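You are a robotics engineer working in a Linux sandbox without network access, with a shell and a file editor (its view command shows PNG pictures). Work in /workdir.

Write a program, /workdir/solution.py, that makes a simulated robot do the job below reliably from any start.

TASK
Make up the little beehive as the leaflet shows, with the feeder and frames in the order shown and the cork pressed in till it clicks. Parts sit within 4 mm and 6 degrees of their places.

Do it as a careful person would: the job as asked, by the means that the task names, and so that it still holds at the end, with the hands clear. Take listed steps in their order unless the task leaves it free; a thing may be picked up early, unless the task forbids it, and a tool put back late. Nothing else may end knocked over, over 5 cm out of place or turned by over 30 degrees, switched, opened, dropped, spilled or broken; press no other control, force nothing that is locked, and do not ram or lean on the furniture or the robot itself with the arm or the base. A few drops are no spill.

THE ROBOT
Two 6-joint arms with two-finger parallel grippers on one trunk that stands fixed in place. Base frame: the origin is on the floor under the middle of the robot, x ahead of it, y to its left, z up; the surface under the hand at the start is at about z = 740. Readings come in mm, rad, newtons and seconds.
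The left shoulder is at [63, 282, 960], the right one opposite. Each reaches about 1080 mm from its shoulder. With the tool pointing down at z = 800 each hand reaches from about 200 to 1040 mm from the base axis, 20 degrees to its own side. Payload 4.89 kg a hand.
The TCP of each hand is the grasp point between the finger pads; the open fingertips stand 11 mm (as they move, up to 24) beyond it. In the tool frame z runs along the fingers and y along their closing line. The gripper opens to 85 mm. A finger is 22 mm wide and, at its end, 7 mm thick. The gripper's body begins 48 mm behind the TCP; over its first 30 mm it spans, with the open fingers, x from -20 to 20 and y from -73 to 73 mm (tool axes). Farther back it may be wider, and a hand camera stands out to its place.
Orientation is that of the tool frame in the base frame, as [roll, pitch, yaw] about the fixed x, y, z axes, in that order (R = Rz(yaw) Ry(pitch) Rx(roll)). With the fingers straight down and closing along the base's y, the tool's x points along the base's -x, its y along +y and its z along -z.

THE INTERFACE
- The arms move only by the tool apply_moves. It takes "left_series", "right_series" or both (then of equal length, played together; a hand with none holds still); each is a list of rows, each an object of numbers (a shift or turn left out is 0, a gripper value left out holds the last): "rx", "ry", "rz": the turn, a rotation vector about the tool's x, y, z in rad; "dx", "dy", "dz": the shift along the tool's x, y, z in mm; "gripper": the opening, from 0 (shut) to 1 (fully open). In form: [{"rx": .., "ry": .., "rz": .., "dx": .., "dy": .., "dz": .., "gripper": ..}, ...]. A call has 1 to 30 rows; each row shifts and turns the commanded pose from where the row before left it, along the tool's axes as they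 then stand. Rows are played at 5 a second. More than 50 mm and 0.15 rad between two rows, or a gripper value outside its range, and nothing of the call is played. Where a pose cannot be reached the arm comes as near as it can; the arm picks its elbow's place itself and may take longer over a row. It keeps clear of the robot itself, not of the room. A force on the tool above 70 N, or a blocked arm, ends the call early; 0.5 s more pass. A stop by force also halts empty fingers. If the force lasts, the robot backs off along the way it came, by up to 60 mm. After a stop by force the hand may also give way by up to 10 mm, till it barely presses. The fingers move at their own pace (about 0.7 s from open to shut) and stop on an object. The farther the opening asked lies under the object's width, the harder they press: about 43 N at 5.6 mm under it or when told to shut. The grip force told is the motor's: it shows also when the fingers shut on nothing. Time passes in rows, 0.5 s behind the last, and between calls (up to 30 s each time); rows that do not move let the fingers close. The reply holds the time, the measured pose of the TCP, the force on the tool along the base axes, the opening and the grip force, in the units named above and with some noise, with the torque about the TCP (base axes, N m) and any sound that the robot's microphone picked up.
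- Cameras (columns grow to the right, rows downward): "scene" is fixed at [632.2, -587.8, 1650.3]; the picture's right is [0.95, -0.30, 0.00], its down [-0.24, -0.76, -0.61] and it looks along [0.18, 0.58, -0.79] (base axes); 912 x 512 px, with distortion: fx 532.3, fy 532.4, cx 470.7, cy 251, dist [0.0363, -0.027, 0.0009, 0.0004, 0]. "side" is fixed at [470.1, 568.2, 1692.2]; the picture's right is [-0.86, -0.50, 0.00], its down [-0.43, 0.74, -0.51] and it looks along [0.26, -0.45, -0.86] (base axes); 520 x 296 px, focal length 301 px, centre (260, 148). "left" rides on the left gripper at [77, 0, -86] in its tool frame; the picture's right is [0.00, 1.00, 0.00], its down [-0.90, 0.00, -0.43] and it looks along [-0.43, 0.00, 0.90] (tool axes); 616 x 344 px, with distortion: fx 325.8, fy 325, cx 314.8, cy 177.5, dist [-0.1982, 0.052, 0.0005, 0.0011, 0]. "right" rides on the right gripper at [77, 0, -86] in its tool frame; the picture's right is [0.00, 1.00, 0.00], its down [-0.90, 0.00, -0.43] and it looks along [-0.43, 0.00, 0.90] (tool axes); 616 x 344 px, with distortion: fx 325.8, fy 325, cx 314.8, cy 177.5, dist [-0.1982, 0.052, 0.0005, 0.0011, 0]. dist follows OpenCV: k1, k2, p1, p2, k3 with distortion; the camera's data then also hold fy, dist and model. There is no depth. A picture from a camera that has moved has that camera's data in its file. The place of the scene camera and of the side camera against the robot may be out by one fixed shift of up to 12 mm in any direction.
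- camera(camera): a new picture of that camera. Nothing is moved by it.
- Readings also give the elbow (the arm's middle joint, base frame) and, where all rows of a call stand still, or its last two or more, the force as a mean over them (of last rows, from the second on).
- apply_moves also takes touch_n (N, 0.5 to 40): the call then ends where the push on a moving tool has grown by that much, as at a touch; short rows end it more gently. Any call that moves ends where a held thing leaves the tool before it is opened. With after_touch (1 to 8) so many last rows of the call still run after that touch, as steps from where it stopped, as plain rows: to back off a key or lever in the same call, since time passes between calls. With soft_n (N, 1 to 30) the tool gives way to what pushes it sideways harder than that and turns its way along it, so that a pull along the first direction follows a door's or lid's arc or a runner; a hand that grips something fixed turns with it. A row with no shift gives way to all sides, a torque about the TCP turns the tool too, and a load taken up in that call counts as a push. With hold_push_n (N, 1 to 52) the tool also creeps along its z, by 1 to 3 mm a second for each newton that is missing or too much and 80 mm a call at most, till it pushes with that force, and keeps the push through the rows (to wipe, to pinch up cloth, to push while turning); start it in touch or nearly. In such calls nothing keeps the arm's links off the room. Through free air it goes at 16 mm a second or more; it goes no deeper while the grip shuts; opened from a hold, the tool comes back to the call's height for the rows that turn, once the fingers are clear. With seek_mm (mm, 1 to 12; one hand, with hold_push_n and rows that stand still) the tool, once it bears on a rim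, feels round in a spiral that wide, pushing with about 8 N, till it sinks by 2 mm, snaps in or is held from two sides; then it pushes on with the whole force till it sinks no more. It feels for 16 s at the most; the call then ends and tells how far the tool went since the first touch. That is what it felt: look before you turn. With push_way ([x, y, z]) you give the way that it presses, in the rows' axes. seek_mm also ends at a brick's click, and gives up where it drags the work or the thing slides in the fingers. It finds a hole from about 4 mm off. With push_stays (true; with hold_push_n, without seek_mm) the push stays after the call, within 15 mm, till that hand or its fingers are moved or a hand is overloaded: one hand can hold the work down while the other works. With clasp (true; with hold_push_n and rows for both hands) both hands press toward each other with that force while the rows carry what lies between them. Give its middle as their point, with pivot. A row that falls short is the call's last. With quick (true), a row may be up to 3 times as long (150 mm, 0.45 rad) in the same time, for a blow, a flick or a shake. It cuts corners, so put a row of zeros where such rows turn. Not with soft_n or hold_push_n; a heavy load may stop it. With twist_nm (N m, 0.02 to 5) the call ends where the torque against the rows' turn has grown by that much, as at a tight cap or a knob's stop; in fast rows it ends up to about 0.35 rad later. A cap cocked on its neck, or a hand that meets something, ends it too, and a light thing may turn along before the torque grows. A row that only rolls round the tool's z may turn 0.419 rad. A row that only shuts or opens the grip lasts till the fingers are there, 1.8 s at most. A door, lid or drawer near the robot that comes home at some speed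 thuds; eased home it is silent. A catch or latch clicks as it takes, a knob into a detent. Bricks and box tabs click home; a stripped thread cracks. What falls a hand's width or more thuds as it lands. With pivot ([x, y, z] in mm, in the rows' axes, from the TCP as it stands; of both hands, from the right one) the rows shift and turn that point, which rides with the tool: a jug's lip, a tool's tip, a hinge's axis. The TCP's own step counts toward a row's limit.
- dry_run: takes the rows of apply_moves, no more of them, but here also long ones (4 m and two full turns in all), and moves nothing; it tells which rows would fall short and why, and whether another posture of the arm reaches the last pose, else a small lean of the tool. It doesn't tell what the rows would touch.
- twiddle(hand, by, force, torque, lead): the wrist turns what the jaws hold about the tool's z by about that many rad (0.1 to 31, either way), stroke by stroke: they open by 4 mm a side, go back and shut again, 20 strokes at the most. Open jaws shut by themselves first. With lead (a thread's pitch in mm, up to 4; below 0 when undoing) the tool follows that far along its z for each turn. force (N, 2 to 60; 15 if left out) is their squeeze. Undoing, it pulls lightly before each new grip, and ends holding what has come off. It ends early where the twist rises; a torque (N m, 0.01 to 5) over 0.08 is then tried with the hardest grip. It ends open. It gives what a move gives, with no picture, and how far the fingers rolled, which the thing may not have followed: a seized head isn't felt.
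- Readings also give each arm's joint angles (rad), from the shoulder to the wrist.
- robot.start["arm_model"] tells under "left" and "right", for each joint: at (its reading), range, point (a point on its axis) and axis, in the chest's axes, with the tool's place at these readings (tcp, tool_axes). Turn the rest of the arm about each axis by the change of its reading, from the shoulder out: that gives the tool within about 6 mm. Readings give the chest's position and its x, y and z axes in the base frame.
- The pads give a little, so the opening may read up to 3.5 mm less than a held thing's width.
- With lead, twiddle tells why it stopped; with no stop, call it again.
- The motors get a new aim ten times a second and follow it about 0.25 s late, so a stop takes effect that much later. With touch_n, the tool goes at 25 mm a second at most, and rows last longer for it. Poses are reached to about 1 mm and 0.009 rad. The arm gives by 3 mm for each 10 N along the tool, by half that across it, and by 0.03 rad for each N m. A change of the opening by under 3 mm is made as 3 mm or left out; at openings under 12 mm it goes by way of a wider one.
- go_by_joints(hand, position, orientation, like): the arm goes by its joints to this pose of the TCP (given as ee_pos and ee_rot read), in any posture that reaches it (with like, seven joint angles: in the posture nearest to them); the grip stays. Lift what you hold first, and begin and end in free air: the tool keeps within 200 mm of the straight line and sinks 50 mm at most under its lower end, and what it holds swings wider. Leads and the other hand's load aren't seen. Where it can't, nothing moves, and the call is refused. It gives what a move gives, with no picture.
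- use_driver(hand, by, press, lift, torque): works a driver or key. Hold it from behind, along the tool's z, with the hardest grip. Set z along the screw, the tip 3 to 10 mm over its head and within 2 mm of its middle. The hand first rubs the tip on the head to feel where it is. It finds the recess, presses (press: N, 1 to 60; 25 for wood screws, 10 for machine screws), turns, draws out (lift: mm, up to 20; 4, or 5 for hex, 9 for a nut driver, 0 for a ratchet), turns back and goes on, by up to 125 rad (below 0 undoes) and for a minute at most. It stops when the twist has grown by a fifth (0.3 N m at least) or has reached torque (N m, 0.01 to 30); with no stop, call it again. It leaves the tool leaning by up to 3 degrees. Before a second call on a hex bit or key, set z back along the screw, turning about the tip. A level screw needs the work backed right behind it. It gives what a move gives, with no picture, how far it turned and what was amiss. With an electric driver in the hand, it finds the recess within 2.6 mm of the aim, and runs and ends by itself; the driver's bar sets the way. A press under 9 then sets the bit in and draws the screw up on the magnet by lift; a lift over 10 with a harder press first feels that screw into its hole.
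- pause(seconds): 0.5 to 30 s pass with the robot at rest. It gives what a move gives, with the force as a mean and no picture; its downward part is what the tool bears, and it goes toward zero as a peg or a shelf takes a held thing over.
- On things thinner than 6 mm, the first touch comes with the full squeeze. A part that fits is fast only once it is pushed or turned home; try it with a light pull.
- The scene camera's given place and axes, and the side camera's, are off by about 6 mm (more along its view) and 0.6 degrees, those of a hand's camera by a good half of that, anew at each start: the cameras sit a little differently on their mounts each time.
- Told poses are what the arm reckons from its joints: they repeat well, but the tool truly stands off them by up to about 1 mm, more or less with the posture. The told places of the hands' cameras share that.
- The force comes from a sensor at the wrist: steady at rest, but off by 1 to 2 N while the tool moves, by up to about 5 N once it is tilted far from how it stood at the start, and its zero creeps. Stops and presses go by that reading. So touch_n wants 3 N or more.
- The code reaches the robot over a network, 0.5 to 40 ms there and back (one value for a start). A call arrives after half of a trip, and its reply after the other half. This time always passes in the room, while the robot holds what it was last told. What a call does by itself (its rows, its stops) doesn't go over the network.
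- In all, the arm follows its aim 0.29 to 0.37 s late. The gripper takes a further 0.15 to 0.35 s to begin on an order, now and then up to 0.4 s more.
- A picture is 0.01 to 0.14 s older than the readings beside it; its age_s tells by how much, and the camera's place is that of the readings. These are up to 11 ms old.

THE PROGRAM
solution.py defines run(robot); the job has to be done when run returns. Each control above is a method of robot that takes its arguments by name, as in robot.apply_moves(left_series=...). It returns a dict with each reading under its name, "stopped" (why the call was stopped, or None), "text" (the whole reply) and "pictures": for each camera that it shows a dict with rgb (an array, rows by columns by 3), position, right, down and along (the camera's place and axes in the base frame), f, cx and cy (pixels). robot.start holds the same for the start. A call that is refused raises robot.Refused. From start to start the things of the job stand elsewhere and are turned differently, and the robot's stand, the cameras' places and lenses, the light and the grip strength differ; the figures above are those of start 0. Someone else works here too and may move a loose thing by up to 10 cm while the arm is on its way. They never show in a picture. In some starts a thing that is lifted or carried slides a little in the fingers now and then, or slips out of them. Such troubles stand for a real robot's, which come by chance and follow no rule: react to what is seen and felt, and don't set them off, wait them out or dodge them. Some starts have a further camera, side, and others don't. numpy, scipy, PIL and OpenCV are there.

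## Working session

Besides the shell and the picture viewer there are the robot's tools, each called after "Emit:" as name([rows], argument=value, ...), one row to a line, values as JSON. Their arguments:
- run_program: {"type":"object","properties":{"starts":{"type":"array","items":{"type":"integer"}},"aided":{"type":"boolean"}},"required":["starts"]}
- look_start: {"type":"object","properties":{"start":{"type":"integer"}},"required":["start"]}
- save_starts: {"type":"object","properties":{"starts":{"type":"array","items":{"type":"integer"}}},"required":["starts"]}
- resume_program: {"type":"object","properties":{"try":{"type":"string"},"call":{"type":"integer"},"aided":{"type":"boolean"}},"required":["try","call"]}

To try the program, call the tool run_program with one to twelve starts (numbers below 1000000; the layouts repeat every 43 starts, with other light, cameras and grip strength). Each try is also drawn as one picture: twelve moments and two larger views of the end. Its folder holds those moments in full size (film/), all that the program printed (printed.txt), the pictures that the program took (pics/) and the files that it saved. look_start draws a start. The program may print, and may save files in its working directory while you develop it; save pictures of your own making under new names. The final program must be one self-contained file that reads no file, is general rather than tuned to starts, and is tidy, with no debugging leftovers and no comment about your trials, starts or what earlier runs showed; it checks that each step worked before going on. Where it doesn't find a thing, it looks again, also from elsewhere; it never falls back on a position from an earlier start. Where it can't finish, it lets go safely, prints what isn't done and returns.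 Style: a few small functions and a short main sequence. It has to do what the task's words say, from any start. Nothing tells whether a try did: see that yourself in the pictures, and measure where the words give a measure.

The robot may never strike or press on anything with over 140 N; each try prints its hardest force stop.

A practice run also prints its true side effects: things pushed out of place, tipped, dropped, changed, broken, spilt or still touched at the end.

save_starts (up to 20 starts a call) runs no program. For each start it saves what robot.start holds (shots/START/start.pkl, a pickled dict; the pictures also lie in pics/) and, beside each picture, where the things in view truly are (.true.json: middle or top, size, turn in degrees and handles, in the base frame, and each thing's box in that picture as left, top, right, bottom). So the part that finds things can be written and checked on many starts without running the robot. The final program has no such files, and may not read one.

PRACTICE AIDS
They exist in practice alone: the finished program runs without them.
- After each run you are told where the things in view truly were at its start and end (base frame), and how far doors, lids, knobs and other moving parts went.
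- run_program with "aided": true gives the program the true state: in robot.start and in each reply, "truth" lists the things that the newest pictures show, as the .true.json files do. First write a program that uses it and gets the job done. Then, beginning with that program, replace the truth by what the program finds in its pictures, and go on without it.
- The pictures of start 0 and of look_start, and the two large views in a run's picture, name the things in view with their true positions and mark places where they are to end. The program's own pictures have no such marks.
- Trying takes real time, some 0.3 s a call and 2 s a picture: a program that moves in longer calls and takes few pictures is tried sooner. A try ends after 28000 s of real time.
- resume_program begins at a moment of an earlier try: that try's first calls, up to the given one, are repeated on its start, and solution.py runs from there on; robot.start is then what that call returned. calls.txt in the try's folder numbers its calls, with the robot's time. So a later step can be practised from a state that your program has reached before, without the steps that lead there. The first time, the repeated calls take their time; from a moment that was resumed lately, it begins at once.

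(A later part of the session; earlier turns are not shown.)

```bash
cd /workdir && ls && wc -l src/*.py && cat src/a_geo.py src/b_parts.py src/c_steps.py
```

```text
base0.py
base1.py
build.py
cal006.pkl
cal9.pkl
calib0.py
col9.pkl
collect_tail.py
dev.py
drop_true.pkl
e1.py
ed.py
fit0.pkl
fit0.py
geo.py
kin0.py
leaf.pkl
lib0.py
models0.py
mont.py
mv.py
o1.txt
o2.txt
ov0.py
ov1.py
ov2.py
pics
runs
rv.py
shots
show.py
solution.py
src
src_ctx3
src_ctx5
start0
t1.py
t10.py
t11.py
t12.py
t13.py
t14.py
t15.py
t16.py
t17.py
t18.py
t19.py
t2.py
t20.py
t21.py
t22.py
t23.py
t24.py
t25.py
t26.py
t27.py
t28.py
t29.py
t3.py
t4.py
t5.py
t6.py
t7.py
t8.py
t9.py
truth.py
vol.py
  191 src/a_geo.py
   46 src/b_parts.py
   38 src/c_steps.py
   94 src/d_arm.py
  172 src/e_see.py
  211 src/f_fit.py
   93 src/f_space.py
  403 src/g_plan.py
   97 src/h_hand.py
  198 src/i_bench.py
  277 src/j_job.py
   71 src/z_debug.py
   26 src/z_drop.py
   22 src/z_exp.py
 1939 total
"""Builds the little beehive of the leaflet, part by part, guided by the two hand cameras.

Every part is a small solid model. It is found by matching that model's edges and colours in
the pictures, taken by a grasp that is checked for reach and room, looked at in the hand, set
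down by touch and then checked in its place. Lengths are in mm, angles in degrees, and poses
are 4 x 4 matrices in the base frame.
"""
from contextlib import suppress
from copy import copy
from functools import cached_property, lru_cache, partial
from itertools import islice, product
from typing import Callable, NamedTuple

import cv2
import numpy as np
from numpy.linalg import inv, norm
from scipy.spatial import ConvexHull
from scipy.spatial.transform import Rotation

TABLE = 740.0
UP = np.array([0.0, 0.0, 1.0])


# ---------------------------------------------------------------- poses and solids

def pose(p=(0, 0, 0), rx=0, ry=0, rz=0):
    T = np.eye(4)
    T[:3, :3] = Rotation.from_euler("xyz", [rx, ry, rz], degrees=True).as_matrix()
    T[:3, 3] = p
    return T


def twist(x):
    """The pose of a shift and a rotation vector (rad)."""
    T = np.eye(4)
    T[:3, :3] = cv2.Rodrigues(np.array(x[3:], float))[0]
    T[:3, 3] = x[:3]
    return T


def untwist(T):
    return np.r_[T[:3, 3], Rotation.from_matrix(T[:3, :3]).as_rotvec()]


def apply(T, points):
    return np.asarray(points, float) @ T[:3, :3].T + T[:3, 3]


def shifted(T, step):
    return twist(np.r_[step, 0, 0, 0]) @ T


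def unit(v):
    return v / (norm(v, axis=-1, keepdims=True) + 1e-12)


def angle(a, b):
    return np.degrees(np.arccos(np.clip(a @ b, -1, 1)))


def upright(T):
    return angle(T[:3, 2], UP) < 10


def heading(v):
    return np.degrees(np.arctan2(v[1], v[0]))


def swing(a, b):
    """The least turn that takes the direction a to b."""
    return twist(np.r_[0, 0, 0, unit(np.cross(a, b)) * np.radians(angle(a, b))])


def span(s):
    return (-s, s) if np.isscalar(s) else s


def box(x, y, z):
    return np.array(list(product(span(x), span(y), span(z))), float)


def disc(radius, z, sides=24):
    turns = (np.arange(sides) + 0.5) * 2 * np.pi / sides
    return np.array([(radius * np.cos(a), radius * np.sin(a), h) for a in turns for h in z])


def ring(inner, outer, z):
    rims = [disc(radius, z).reshape(24, 2, 3) for radius in (inner, outer)]
    return [np.vstack([*rims[0][[k - 2, k]], *rims[1][[k - 2, k - 1, k]]]) for k in range(0, 24, 2)]


def along_x(x, outline):
    return np.array([(end, y, z) for end in span(x) for y, z in outline], float)


def along_y(y, outline):
    return along_x(y, outline)[:, [1, 0, 2]]


def mirror(axis, *solids):
    return [*solids, *(s * np.where(np.arange(3) == axis, -1, 1) for s in solids)]


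def hull_edges(corners, hull):
    """Points along a convex solid's edges, each with its direction and its two face normals."""
    for i, neighbours in enumerate(hull.neighbors):
        for j in neighbours[neighbours > i]:
            n, m = hull.equations[[i, j], :3]
            if n @ m < 0.999:
                a, b = corners[np.intersect1d(hull.simplices[i], hull.simplices[j])]
                count = int(norm(b - a) / 4) + 1
                for t in (np.arange(count) + 0.5) / count:
                    yield a + (b - a) * t, unit(b - a), n, m


def hull_skin(corners, hull):
    """Points spread over a convex solid's faces, each with its normal."""
    for (a, b, c), plane in zip(corners[hull.simplices], hull.equations):
        for k in range(int(norm(np.cross(b - a, c - a)) / 130) + 1):
            s, t = (0.33 + 0.7549 * k) % 1, (0.33 + 0.5698 * k) % 1
            s, t = (s, t) if s + t < 1 else (1 - s, 1 - t)
            yield a + s * (b - a) + t * (c - a), plane[:3]


class Shape:
    """A union of convex solids, given as lists of corner arrays under their colours."""

    def __init__(self, **solids):
        self.solids = solids
        planes, edges, skin, colours = [], [], [], []
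        for colour, group in solids.items():
            for corners in group:
                hull = ConvexHull(corners)
                planes.append(np.unique(hull.equations.round(4), axis=0))
                edges += hull_edges(corners, hull)
                skin += hull_skin(corners, hull)
                colours += [colour] * (len(skin) - len(colours))
        self.first = np.cumsum([0] + [len(p) for p in planes[:-1]])
        self.planes = np.vstack(planes)
        edges, skin = np.array(edges), np.array(skin)
        p, _, n, m = edges.transpose(1, 0, 2)
        outer = np.ones(len(edges), bool)
        for a, b in ((n, m), (m, n)):
            past = unit(b - a * np.sum(a * b, 1, keepdims=True))
            outer &= (self.distance(p + 0.4 * a) > 0.2) & (self.distance(p + 0.4 * past - 0.1 * a) > 0)
        bare = self.distance(skin[:, 0] + 0.4 * skin[:, 1]) > 0.2
        self.edges, self.skin, self.colours = edges[outer], skin[bare], np.array(colours)[bare]
        every = [corners for group in solids.values() for corners in group]
        self.points = np.vstack([self.edges[:, 0], self.skin[::3, 0], *(corners.mean(0) for corners in every)])
        self.corners = np.vstack(every)
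        self.low, self.high = self.corners.min(0), self.corners.max(0)
        self.middle = (self.low + self.high) / 2
        self.radius = norm(self.corners - self.middle, axis=1).max()

    def shade_below(self, height):
        """Leaves out the colours under this height, which lie in shadow."""
        lit = self.skin[:, 0, 2] > height
        self.skin, self.colours = self.skin[lit], self.colours[lit]

    def distance(self, points):
        """How far at least each point lies outside the shape; negative inside."""
        heights = self.planes[:, :3] @ points.T + self.planes[:, 3:]
        return np.maximum.reduceat(heights, self.first).min(0)

    def nearest(self, points, most):
        """The least distance of the points, if it is under the given one."""
        points = points[(np.maximum(self.low - points, points - self.high) < max(most, 0)).all(1)]
        return self.distance(points).min(initial=most)

    def hides(self, eye, points):
        """Which of the points the shape hides from the eye."""
        rates = self.planes[:, :3] @ (points - eye).T
        hits = -(self.planes[:, :3] @ eye + self.planes[:, 3])[:, None] / np.where(rates == 0, 1e-9, rates)
        enter = np.maximum.reduceat(np.where(rates < 0, hits, 0), self.first)
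        leave = np.minimum.reduceat(np.where(rates >= 0, hits, 9), self.first)
        mm = 1 / norm(points - eye, axis=1)
        return ((enter < leave - 0.3 * mm) & (enter < 1 - mm)).any(0)

    def seen_edges(self, eye):
        p, _, n, m = self.edges.transpose(1, 0, 2)
        a, b = np.sum(n * (eye - p), 1) > 0, np.sum(m * (eye - p), 1) > 0
        edges = self.edges[(a != b) | (a & b & (np.sum(n * m, 1) < 0.8))]
        return edges[~self.hides(eye, edges[:, 0])]

    def seen_skin(self, eye, up):
        """The points of the upper faces that the eye sees, and their colours."""
        points, normals = self.skin.transpose(1, 0, 2)
        facing = np.flatnonzero((np.sum(normals * unit(eye - points), 1) > 0.3) & (normals @ up > 0.5))
        facing = facing[::len(facing) // 300 + 1]
        seen = facing[~self.hides(eye, points[facing])]
        return points[seen], self.colours[seen]


# ---------------------------------------------------------------- the parts
# The hive's x runs along its long side and its entrance faces -y. A frame's origin is the
# middle of its top; that of every other part is the middle of its underside.

def guide(d, foot):
    """The outlines of a flared corner guide that stands d from the floor's middle."""
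    return ([(d, foot), (d + 2, foot), (d + 2, 42), (d, 42)],
            [(d, 42), (d + 2, 42), (d + 5.8, 52), (d + 4, 52)])


def teeth(pitch, y, foot, half, top):
    outline = [(-half, foot), (half, foot), (half, foot + 4.5), (half - 3, top), (3 - half, top), (-half, foot + 4.5)]
    return mirror(1, *(along_y(y, outline) + (pitch * k, 0, 0) for k in np.arange(-2.5, 3)))


def frame(wood, comb):
    return Shape(**{wood: [box(10, 74, (-10, 0))], comb: [box(9, 60, (-96, -10))]})


FLOOR = Shape(
    pine=[box(117, (-122, 82), (13, 23)), box(103, (68, 82), (23, 39)),
          *mirror(0, box((103, 117), 82, (23, 39)), box((91, 103), (-67, -60), (23, 34)),
                  box((101, 117), (-122, 82), (0, 13)))],
    steel=mirror(0, *mirror(1, *(along_y((60, 82), o) for o in guide(118, 15)),
                            *(along_x((104, 118), o) for o in guide(83, 23)))))
BAR = Shape(red=[box(102, 7, (6, 15.5)), *mirror(0, box((25, 102), 7, (0, 6)))])
BODY = Shape(
    green=[*mirror(0, box((103, 117), 82, (0, 115))),
           *mirror(1, box(103, (68, 82), (0, 102)), box(103, (75, 82), (102, 115)))],
    steel=teeth(38, (68, 75), 102, 7.5, 111))
FEEDER = Shape(white=[box(10, 74, (-10, 0)), box(11, 57.5, (-94.5, -26)), *mirror(1, box(10, (53, 57.5), (-26, -10)))])
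BROOD, HONEY = frame("brown", "brood"), frame("yellow", "honey")
FRAMES = FEEDER, BROOD, HONEY
CROWN = Shape(pine=[box(117, 82, (0, 6)), *ring(12.6, 22, (6, 23)), *mirror(0, box((105, 117), 82, (6, 20))),
                    *mirror(1, box(105, (70, 82), (6, 20)))])
CORK = Shape(cork=[np.vstack([disc(9.5, [0]), disc(11.8, (3, 12.3))]), np.vstack([disc(15.9, (12.3, 25)), disc(13.8, [26.5])])])
ROOF = Shape(
    grey=[*mirror(0, along_x((122, 128), [(-93.5, 0), (93.5, 0), (93.5, 34.5), (0, 64), (-93.5, 34.5)])),
          *mirror(1, box(122, (87.5, 93.5), (0, 34.5)), along_x(134, [(0, 64), (0, 68), (100, 36.5), (100, 32.5)]))],
    green=[box(134, 9, (64, 83))])
HOLDER = Shape(pine=[*mirror(0, box((116, 128), 82, (0, 98))), *mirror(1, box(116, (66, 82), (80, 98)), box(116, (70, 82), (2, 19.5))),
                     *teeth(44, (65, 76), 98, 10.2, 106.5)])
BULK = Shape(green=[box(120, 85, (0, 177))])
LEAFLET = Shape(white=[along_x(210, [(0, 0), (188, 264), (193, 260), (193, 0)])])


# ---------------------------------------------------------------- the leaflet's steps

class Step(NamedTuple):
    """A part and its place on an earlier part. From the entry height on, it fits closely."""
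    name: str
    shape: Shape
    base: Shape
    place: tuple
    entry: float

    @property
    def watched(self):
        """Whether the other hand's camera is needed, as the part is long or hides the hive from its own hand."""
        return self.shape in (BAR, BODY, CROWN, ROOF)

    def goals(self, hive):
        return [hive.pose @ hive.seats[self.base] @ pose(self.place, rz=turn)
                for turn in range(0, 360, 30 if self.shape is CORK else 180)]

    def nearest(self, hive, part):
        return min(self.goals(hive), key=lambda goal: norm(goal - part.pose))

    def miss(self, hive, part):
        return misfit(self.shape, part.pose, self.nearest(hive, part))


STEPS = [Step("entrance bar", BAR, FLOOR, (0, -76.2, 23), 16),
         Step("body", BODY, FLOOR, (0, 0, 39), 13),
         Step("feeder", FEEDER, BODY, (-76, 0, 112.3), 13),
         Step("brood frame", BROOD, BODY, (0, 0, 112.3), 13),
         Step("brood frame", BROOD, BODY, (38, 0, 112.3), 13),
         Step("honey frame", HONEY, BODY, (-38, 0, 112.3), 13),
         Step("honey frame", HONEY, BODY, (76, 0, 112.3), 13),
         Step("crown board", CROWN, BODY, (0, 0, 115), 4),
         Step("cork", CORK, CROWN, (0, 0, 11), 12),
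         Step("roof", ROOF, BODY, (0, 0, 107), 46)]
```

```bash
cd /workdir && cat src/j_job.py
```

```text
# ---------------------------------------------------------------- picking and placing

NUDGES = [(0, 0), (1.1, 0), (-1.1, 0), (2.2, 0), (-2.2, 0), (0, 1.5), (0, -1.5)]


def squared(part, tool):
    """The held part's pose if the pads have turned it square with their faces."""
    closing, pads = tool[:3, 1], pose(apply(tool @ PADS, (0, 0, 0)))
    axis = max((*part.pose[:3, :3].T, *-part.pose[:3, :3].T), key=lambda axis: axis @ closing)
    return pads @ swing(axis, closing) @ inv(pads) @ part.pose


def study_load(hand, views, rough=False):
    """Measures how the part lies in the fingers: much as it was taken, unless it has clearly slid or turned."""
    part = hand.load
    plain = best_fit(part, [part.pose], views, [], FIRM, 12)
    if rough:
        other = best_fit(part, [part.pose, squared(part, hand.pose)], views, [], ASKEW, 30)
    else:
        other = best_fit(part, [shifted(part.pose, -d * UP) for d in (0, 10) if part.shape is not CORK], views, [], SLID, 30)
    score, T = likelier(plain, other, 0.06 if rough or len(views) > 1 else 0.12)
    if score > FOUND:
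        part.pose, part.hold = T, inv(T) @ hand.pose


def approach(bench, hand, job):
    """Brings the hand to the job's part, and measures that twice on the way."""
    part, grasp, others = job.part, job.grasp, job.source.others
    hand.open(job.source.opening(hand.name, grasp)[0])
    down = hand.travel(part.pose @ grasp.hold @ BACK, bench.things, 0.8 * part.shape.radius)
    check(down, f"there was no way to the {part.name}")
    far = hand.look()
    check(refind(part, [far], others) < 8, f"the {part.name} had been moved")
    hand.creep([*down[1:-1], part.pose @ grasp.hold @ BACK])
    near = hand.look()
    check(refind(part, [near], others, 24) < 6, f"the {part.name} had been moved")
    if angle(part.pose[:3, 2], UP) % 90 > 1:
        part.pose = likelier((FOUND, part.pose), resting_fit(part, [part.pose], [far, near], others), 0)[1]
    hand.settle(part.pose @ grasp.hold @ BACK)
    hand.creep([part.pose @ grasp.hold])


def let_go(hand, width):
    hand.load.hold = hand.load = None
    hand.open(width)
    hand.move([hand.pose @ BACK], 10, touch_n=8)


def grip(hand, job):
    """Takes hold of the job's part and lifts it clear, or else leaves it where it was."""
    part, start, width = job.part, hand.pose, hand.opening
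    hand.open(0)
    hand.load, part.hold = part, inv(part.pose) @ start
    if abs(hand.opening - job.grasp.width) > 6 or not hand.move([shifted(start, job.source.lift)], 10, touch_n=14):
        if hand.opening > 4:
            hand.move([start], 10, touch_n=8)
        let_go(hand, width)
        raise Stuck(f"the {part.name} did not come along")
    study_load(hand, [hand.look()], job.grasp.rough or not upright(job.source.pose))


def drag(hand, job):
    """Bears on the job's part with the shut fingertips and slides it over the table."""
    target = job.targets()[0].pose
    check(not hand.move([shifted(hand.pose, -10 * UP)], 2, touch_n=3), f"the {job.part.name} was not felt")
    hand.press(8, [shifted(hand.pose, target[:3, 3] - job.source.pose[:3, 3])])
    hand.move([shifted(hand.pose, 50 * UP)], 10)
    job.part.pose = target


def carry(bench, hand, grasp, sites):
    """Takes the load to above the first site that suits the way it is held. Gives that site and the stops down."""
    grasp = grasp.at(hand.load.hold)
    for site in islice((site for site in sites if site.cost(hand.name, grasp) < np.inf), 12):
        down = hand.travel(shifted(site.pose, site.lift) @ grasp.hold, bench.things)
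        if down:
            return site, down
    raise Stuck(f"there was no way to set the {hand.load.name} down")


def touch_down(hand, T, height):
    """Lowers the load from this height over its pose T till it bears on something."""
    with suppress(Stuck):
        hand.settle(shifted(T, height * UP) @ hand.load.hold)
        hand.move([shifted(T, -7 * UP) @ hand.load.hold], 2, touch_n=4)
    check(hand.opening > 4, f"the {hand.load.name} slipped out")


def release(hand, site, grasp):
    let_go(hand, site.opening(hand.name, grasp.at(hand.load.hold))[0] or grasp.openings[-1])


def set_aside(bench, hand, grasp, sites):
    part, (site, down) = hand.load, carry(bench, hand, grasp, sites)
    study_load(hand, [hand.look()], grasp.rough)
    hand.creep([*down[1:-1], shifted(site.pose, 18 * UP) @ part.hold])
    touch_down(hand, site.pose, 18)
    release(hand, site, grasp)
    part.pose = site.pose


def post(bench, hand):
    """Brings the other hand to where it sees the hive from its own side. Tells whether it got there."""
    partner, busy = bench.partner(hand), np.vstack([Posture(hand.name, hand.pose).links, hand.pose[:3, 3]])
    for distance, bearing in product((500, 580), (70, 50, 90, 30)):
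        T = view_pose(bench.hive.middle, distance, -bearing * SIDE[partner.name], 44)
        links = np.vstack([Posture(partner.name, T).links, T[:3, 3]])
        if room(partner.name, T, 85, bench.things) > 25 and norm(links[:, None] - busy, axis=2).min() > 200:
            return partner.move([T])
    return False


def watch(bench, hand, posted):
    """Measures the load and the hive under it, with the other hand's help if that is posted. Tells how far the hive has moved."""
    views = [hand.look()] + [bench.partner(hand).look() for _ in range(posted)]
    study_load(hand, views)
    return refind(bench.hive, views, bench.others(bench.hive))


def hover(bench, hand, step, grasp):
    """Brings the load to just above its place. Gives that site, its pose in the hive and whether the other hand watches."""
    part, hive = hand.load, bench.hive
    for _ in range(3):
        bench.partner(hand).park(bench.others(part))
        sites = [Site(part.shape, T, bench.others(part)) for T in step.goals(hive)]
        site, down = carry(bench, hand, grasp, sorted(sites, key=lambda s: s.cost(hand.name, grasp.at(part.hold))))
        place, posted = inv(hive.pose) @ site.pose, step.watched and post(bench, hand)
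        if watch(bench, hand, posted) < 12:
            stops = (shifted(hive.pose @ place, lift) @ part.hold for lift in (site.lift, (step.entry + 7) * UP))
            hand.creep([*down[1:-1], *stops])
            return site, place, posted
    raise Stuck("the hive kept moving")


def seat(bench, hand, step, grasp):
    """Sets the load into its place in the hive and lets go."""
    part, hive = hand.load, bench.hive
    site, place, posted = hover(bench, hand, step, grasp)
    for nudge in NUDGES:
        check(watch(bench, hand, posted) < 12, "the hive moved")
        along = nudge[::-1] if part.shape in FRAMES else nudge
        touch_down(hand, hive.pose @ place @ pose((*along, 0)), step.entry + 4)
        watch(bench, hand, posted)
        if np.abs(apply(part.pose - hive.pose @ place, part.shape.corners))[:, 2].max() < 6.5:
            release(hand, site, grasp)
            bench.partner(hand).park(bench.things)
            return
        above = hive.pose @ shifted(place, (step.entry + 7) * UP)
        hand.creep([shifted(hand.pose, (step.entry + 4) * UP), above @ part.hold], 14)
        posted = posted or post(bench, hand)
    raise Stuck(f"the {part.name} did not go in")


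def press_home(bench, hand, cork):
    """Presses on the cork with the shut fingertips till it has clicked."""
    top = apply(cork.pose, (0, 0, CORK.high[2]))
    T = shifted(hand.pose, top - apply(hand.pose, (0, 0, fingertip(0))))
    check(hand.go(shifted(T, 25 * UP), bench.things), "there was no way to the cork")
    hand.open(0)
    hand.move([shifted(T, -4 * UP)], 3, touch_n=4)
    for force in (20, 36, 52):
        hand.press(force, wait=10)
        if bench.clicked:
            break
    hand.move([shifted(T, 60 * UP)], 10)
    check(bench.clicked, "the cork did not click")


def verify(bench, hand, step, part):
    """Looks from two sides. Tells whether the part sits in its place."""
    hive, others = bench.hive, bench.others(part)
    views = [view for turn in (-45, 45) for view in hand.view(part.middle, 220 + 1.2 * part.shape.radius, turn, bench.things)]
    refind(hive, views, bench.others(hive))
    part.pose = step.nearest(hive, part)
    score, T = likelier(best_fit(part, [part.pose], views, others, SNUG), stance_fit(part, views, others))
    check(score > 0.45, f"the {part.name} was not seen in its place")
    part.pose = T
    return step.miss(hive, part) < 2.8


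def put_down(bench, hand):
    """Sets the load on a spare place, in any stance that its hold allows; failing that, right where it is."""
    part, others = hand.load, bench.others(hand.load)
    grasp, lift = Grasp(part.hold, round(hand.opening), 7, 0, True), headway(part.shape, part.pose, others)
    with suppress(Stuck):
        bench.partner(hand).park(others)
        hand.creep([shifted(hand.pose, 20 * UP if lift is None else lift)], 14)
        sites = (site for stance in stances(part.shape) for site in spare_sites(part.shape, stance, bench.area, others)[:600:5])
        set_aside(bench, hand, grasp, sites)
    if hand.load and hand.opening > 4:
        hand.move([shifted(hand.pose, (TABLE - 20 - lowest(part.shape, part.pose)) * UP)], 10, touch_n=4)


def recover(bench):
    """Puts down what a hand still holds and brings both hands clear."""
    for hand in bench.hands.values():
        if hand.load and hand.opening > 4:
            put_down(bench, hand)
        if hand.load:
            let_go(hand, min(85, hand.opening + 14))
    for hand in bench.hands.values():
        hand.park(bench.things)


# ---------------------------------------------------------------- the job

def finish(bench, hand, step, part):
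    """Counts a part that has been put in to the hive, if it sits well."""
    if part.shape is CORK:
        press_home(bench, hand, part)
    if not verify(bench, hand, step, part):
        return False
    bench.loose.remove(part)
    bench.hive.add(part)
    return True


def choose_job(bench, step, parts):
    bulk, scene = Thing("", BULK, bench.hive.pose), (bench.things, bench.loose, bench.area)
    job = (step.shape is BODY and early_job(bulk, *scene)
           or cheapest(next_job(part, step.goals(bench.hive), *scene) for part in parts))
    check(job, f"there was no way to take the {step.name}")
    return job


def carry_out(bench, hand, step, job):
    approach(bench, hand, job)
    if not job.grasp.width:
        drag(hand, job)
    else:
        grip(hand, job)
        seat(bench, hand, step, job.grasp) if job.final else set_aside(bench, hand, job.grasp, job.targets())
    check(job.final or bench.inspect(job.part)[0] > SURE, f"the {job.part.name} did not stay as it was put")


def advance(bench, step):
    """Moves one part toward the step. Tells whether the step is then done."""
    parts = [part for part in bench.loose if part.shape is step.shape]
    for part in parts:
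        if step.miss(bench.hive, part) < 2.8:
            bench.handled = part
            return finish(bench, bench.take(min(SIDE, key=lambda name: norm(part.middle - arm_base(name)))), step, part)
    job = choose_job(bench, step, parts)
    hand, part = bench.take(job.hand), job.part
    bench.handle(part)
    part.failed.append((job.hand, job.grasp))
    carry_out(bench, hand, step, job)
    part.failed.pop()
    return job.final and finish(bench, hand, step, part)


def do_step(bench, step):
    """Works at the step till it is done, and looks the table over anew after each trouble."""
    trouble = "too many tries"
    for _ in range(16):
        try:
            if not bench.known:
                bench.survey()
            if advance(bench, step):
                return
        except Stuck as stuck:
            trouble, bench.known = stuck, False
            recover(bench)
    raise Stuck(trouble)


def run(robot):
    bench, left = Bench(robot), list(STEPS)
    try:
        while left:
            do_step(bench, left[0])
            del left[0]
    except (Stuck, robot.Refused) as trouble:
        print(f"Not done: {', '.join(step.name for step in left)} ({trouble}).")
    recover(bench)
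```

```bash
cd /workdir && cat src/h_hand.py src/i_bench.py
```

```text
# ---------------------------------------------------------------- the hands

class Stuck(Exception):
    """A step did not work out."""


def check(worked, trouble):
    if not worked:
        raise Stuck(trouble)


class Hand:
    """One arm with its gripper, its camera and the part that it holds."""

    def __init__(self, robot, name):
        self.robot, self.name, self.reply = robot, name, robot.start
        self.lens, self.load, self.heard, self.rest = Lens(), None, [], rest_pose(name)

    @property
    def pose(self):
        return pose(self.reply[f"{self.name}_ee_pos"], *np.degrees(self.reply[f"{self.name}_ee_rot"]))

    @property
    def opening(self):
        return self.reply[f"{self.name}_opening"]

    def play(self, rows, **options):
        """Plays the rows. Tells whether they all ran."""
        for first in range(0, len(rows), 30):
            self.reply = self.robot.apply_moves(**{f"{self.name}_series": rows[first:first + 30]}, **options)
            self.heard.append(self.reply.get("heard") or "")
            if self.load:
                self.load.pose = self.pose @ inv(self.load.hold)
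            if self.reply["stopped"]:
                return False
        return True

    def move(self, stops, step=32, **options):
        """Moves through the stops. Tells whether it got there untouched."""
        poses = [self.pose, *through(self.name, [self.pose, *stops], step, self.load)]
        rows = [dict(zip(("dx", "dy", "dz", "rx", "ry", "rz"), untwist(inv(A) @ B).tolist()))
                for A, B in zip(poses, poses[1:])]
        return self.play(rows + [{}, {}], **options)

    def creep(self, stops, touch=5):
        """Moves slowly through the stops, where nothing is to be touched."""
        check(self.move(stops, 10, touch_n=touch), "something was in the way")

    def settle(self, T):
        for _ in range(3):
            off = untwist(inv(self.pose) @ T)
            if norm(off[:3]) > 0.4 or norm(off[3:]) > 0.004:
                self.creep([T])
        check(norm(self.pose[:3, 3] - T[:3, 3]) < 2, "the arm fell short")

    def open(self, width):
        self.play([{"gripper": width / 85}])

    def press(self, force, stops=(), wait=0):
        """Bears down with this force, while it moves through the stops or waits for so many rows."""
        options = {"hold_push_n": force, "push_way": (-self.pose[2, :3]).tolist()}
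        return self.move(stops, 4, **options) if stops else self.play([{}] * wait, **options)

    def look(self):
        return View(self.robot.camera(camera=self.name)["pictures"][self.name], self.lens, self.pose, self.opening)

    def travel(self, T, things, above=0):
        """Goes over the things till it is above T. Gives the stops that lead down to T, or None if it has no way."""
        way = route(self.name, self.pose, T, self.opening, [t for t in things if t is not self.load], self.load, above)
        if way:
            check(self.move(way[0], 24 if self.load else 32), "the arm was stopped on its way")
        return way and [way[0][-1], *way[1]]

    def go(self, T, things):
        down = self.travel(T, things)
        if down and norm(self.pose[:3, 3] - T[:3, 3]) > 3:
            self.creep(down[1:])
        return bool(down)

    def park(self, things):
        """Goes to the resting place; where no way is known, straight up first."""
        with suppress(Stuck):
            if norm(self.pose[:3, 3] - self.rest[:3, 3]) < 10 or things and self.go(self.rest, things):
                return
        self.move(climb(self.name, self.pose, self.rest[2, 3] - self.pose[2, 3], 0)[1:], 10, touch_n=20)
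        self.move([self.rest])

    def view(self, target, distance, turn, things):
        """A picture of the target from about this angle round it, if there is a way to take one."""
        ahead = heading(target - arm_base(self.name))
        for slant, share in product((36, 46, 24), (1, 0.5, 0)):
            T = view_pose(target, distance, ahead + share * turn, slant)
            if room(self.name, T, self.opening, things) > 20 and self.go(T, things):
                return [self.look()]
        return []


# ---------------------------------------------------------------- knowing the table

FOUND, SURE = 0.3, 0.55
FIELD = (340, -700), (1300, 700)
LARGE = "body", "roof", "hive", "holder", "crown board"
SMALL = "leaflet", "honey frame", "brood frame", "feeder", "entrance bar", "cork"
SURVEY = [((560, 380), 0, 6), ((940, 360), 0, 24), ((880, 40), -15, 28), ((600, 40), -20, 8)]


class Hive(Thing):
    """The floor with all that has been built on it."""

    def __init__(self):
        super().__init__("hive", FLOOR)
        self.seats = {FLOOR: np.eye(4)}

    def add(self, part):
        self.seats[part.shape] = seat = inv(self.pose) @ part.pose
        solids = {colour: list(group) for colour, group in self.shape.solids.items()}
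        for colour, group in part.shape.solids.items():
            solids.setdefault(colour, []).extend(apply(seat, solid) for solid in group)
        self.shape = Shape(**solids)
        self.shape.shade_below(self.shape.high[2] - 45)


def misfit(shape, A, B):
    """How far two poses of a shape lie apart, in mm or, if that is more, in degrees; short axes count less."""
    axes, weights = (2,) if shape is CORK else (0, 1, 2), np.minimum(1, (shape.high - shape.low) / 50)
    return max(norm(apply(A - B, shape.middle)), *(weights[k] * angle(A[:3, k], B[:3, k]) for k in axes))


def refind(thing, views, others, reach=14):
    """Corrects the thing's pose by the views, which are also searched round about. Tells how far it has moved."""
    if sum(len(view.edges(thing, others)) for view in views) < 16:
        return 0
    before, maps = thing.pose, Maps(views, thing.middle - 130 - thing.shape.radius, thing.middle + 130 + thing.shape.radius)
    turns = [0] if thing.shape is CORK else range(-40, 41, 4)
    guesses = [before, *maps.search(thing.shape, shifted(before, -thing.middle * (1, 1, 0)), turns, 4)]
    score, T = likelier(best_fit(thing, [before], views, others, SNUG, reach), best_fit(thing, guesses, views, others, LEVEL, reach))
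    check(score > FOUND, f"the {thing.name} was not where it had been")
    thing.pose = T
    return misfit(thing.shape, before, T)


def spot(thing, maps, found):
    """The agreement and the pose of the thing's likeliest place on the table, among those already found."""
    shape, views = thing.shape, maps.views
    holders = [other.pose for other in found if other.shape is HOLDER and shape in FRAMES]
    slots = [T @ pose((44 * k, 0, 109)) for T in holders for k in range(-2, 3)]
    held = best_fit(thing, [T for T in slots if gap(shape, T, found) > -4], views, found, LEVEL)
    if held[0] > 0.45:
        return held
    turns = {"cork": [0], "hive": range(0, 360, 4), "leaflet": range(-150, -30, 3)}.get(thing.name, range(0, 180, 4))
    guesses = maps.search(shape, stances(shape)[0], turns, 4)
    if shape in FRAMES:
        guesses += [G @ pose(shape.middle) @ pose(rx=turn) @ pose(-shape.middle)
                    for G in maps.search(shape, stances(shape)[1], range(0, 360, 5), 3) for turn in (0, 180)]
    if shape is LEAFLET:
        guesses = [G @ pose((k, 0, 0)) for G in guesses for k in range(-168, 169, 24)]
    guesses += [thing.pose] * (thing.pose is not None)
    return max(held, resting_fit(thing, guesses, views, found), key=lambda fit: fit[0])


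class Bench:
    """The two hands, and the things on the table as far as they are known."""

    def __init__(self, robot):
        self.hands, self.hive, self.area, self.surveys = {name: Hand(robot, name) for name in SIDE}, Hive(), None, 0
        self.known, self.handled = False, None
        self.loose = [Thing(step.name, step.shape) for step in STEPS]
        self.fixtures = [self.hive, Thing("holder", HOLDER), Thing("leaflet", LEAFLET)]

    @property
    def things(self):
        return [thing for thing in self.fixtures + self.loose if thing.pose is not None]

    @property
    def clicked(self):
        return any("snap" in sound for hand in self.hands.values() for sound in hand.heard)

    def handle(self, part):
        """Notes the part that is about to be moved; what has been heard so far no longer counts."""
        self.handled = part
        for hand in self.hands.values():
            hand.heard.clear()

    def others(self, *things):
        return [thing for thing in self.things if thing not in things]

    def partner(self, hand):
        return next(other for other in self.hands.values() if other is not hand)

    def take(self, name):
        """The named hand, with the other one out of its way."""
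        self.partner(self.hands[name]).park(self.things)
        return self.hands[name]

    def overview(self):
        """Pictures of the whole table, each time from somewhat other places."""
        views, aside = [], (0, 12, -12)[self.surveys % 3]
        for name, side in SIDE.items():
            self.hands[name].park(self.things)
            hand = self.take(name)
            for (x, y), bearing, slant in SURVEY:
                hand.move([view_pose((x - abs(aside), (y + 3 * aside) * side, TABLE), 520, (bearing + aside) * side, slant)])
                views.append(hand.look())
        self.surveys += 1
        return views

    def circle(self, target, distance, bearings):
        """Pictures of the target along these bearings, each by the hand on that side."""
        views = []
        for bearing in bearings:
            hand = self.take("left" if target[1] > 0.5 * distance * np.sin(np.radians(bearing)) else "right")
            views += hand.view(target, distance, bearing - heading(target - arm_base(hand.name)), self.things)
        return views

    def inspect(self, part):
        """Looks closely from three sides to tell just how a loose part lies. Gives the agreement and the views."""
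        turn = 20 * (self.surveys % 3 - 1)
        views = self.circle(part.middle, 220 + 1.2 * part.shape.radius, (turn - 80, turn, turn + 80))
        score, T = stance_fit(part, views, self.others(part))
        part.pose = T if score > FOUND else part.pose
        return score, views

    def hunt(self, part, guesses, views):
        """Searches round the part's last place for it, however it may lie by now."""
        centre, others, best = np.r_[part.middle[:2], TABLE + 90], self.others(part), (0.4, part.pose)
        views = views + self.circle(centre, 430, np.arange(-125, 126, 50) + 16 * (self.surveys % 3 - 1))
        for _ in range(3):
            space = Space(part.shape, views, others, centre - (300, 300, 96), centre + (300, 300, 180))
            score, T = best_fit(part, guesses + space.search(30), views, others, LOOSE)
            if score:
                part.pose = T
                score, close = self.inspect(part)
                best, views = likelier(best, (score, part.pose), 0), views + close
            if not score or best[0] > SURE:
                break
        part.pose = best[1]
        check(best[0] > 0.4, f"the {part.name} was not found")

    def unmoved(self, views):
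        """The things that the views plainly show where they were."""
        found = []
        for thing in self.others(self.handled):
            score, T = best_fit(thing, [thing.pose], views, self.others(thing), SNUG)
            if score > (0.72 if thing.shape is BAR else SURE):
                thing.pose = T
                found.append(thing)
        return found

    def identify(self, names, views, found):
        """Finds the things of these names that are not yet found. Gives a guess for each part that is in doubt."""
        maps, doubts = Maps(views, *FIELD), {}
        for thing in [t for name in names for t in self.fixtures + self.loose if t.name == name and t not in found]:
            score, T = spot(thing, maps, found)
            if self.area is not None and thing.pose is not None and thing in self.loose and (score < 0.7 or thing is self.handled):
                doubts[thing] = [T] * (T is not None)
            elif score > FOUND:
                thing.pose = T
                found.append(thing)
        return doubts

    def calibrate(self, views, things):
        """Learns each camera's error on its mount from the things' edges, and its colour cast from the floor's wood."""
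        lenses = [hand.lens for hand in self.hands.values()]
        adjust(things, views, things, (8, 6, 4, 3, 2), lenses)
        for lens in lenses:
            seen = [view.skin(self.hive, [t for t in things if t is not self.hive]) for view in views if view.lens is lens]
            wood = np.vstack([shades[colours == "pine"] for shades, colours in seen])
            if len(wood):
                lens.cast, lens.doubt = lens.cast + np.float32(np.median(tint(wood), 0) - (0.18, 0, -0.32)), 0.02

    def learn(self, views):
        """Finds the things for the first time, and with them learns the cameras and the extent of the table."""
        found = []
        self.identify(LARGE, views, found)
        check(self.hive in found, "the hive's floor was not found")
        self.calibrate(views, found)
        self.identify(SMALL, views, found)
        for name, turn in product(reversed(SIDE), (-70, 70)):
            views += self.take(name).view(self.hive.middle, 300, turn, found)
        self.calibrate(views, [thing for thing in found if thing.shape is not LEAFLET])
        self.area = work_area(found)

    def survey(self):
        """Looks the table over, and finds whatever has been moved or has fallen."""
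        views = self.overview()
        if self.area is None:
            self.learn(views)
        else:
            for part, guesses in self.identify(LARGE + SMALL, views, self.unmoved(views)).items():
                self.hunt(part, guesses, views)
        missing = [thing.name for thing in self.fixtures + self.loose if thing.pose is None]
        check(not missing, f"not found: {', '.join(missing)}")
        self.known, self.handled = True, None
```

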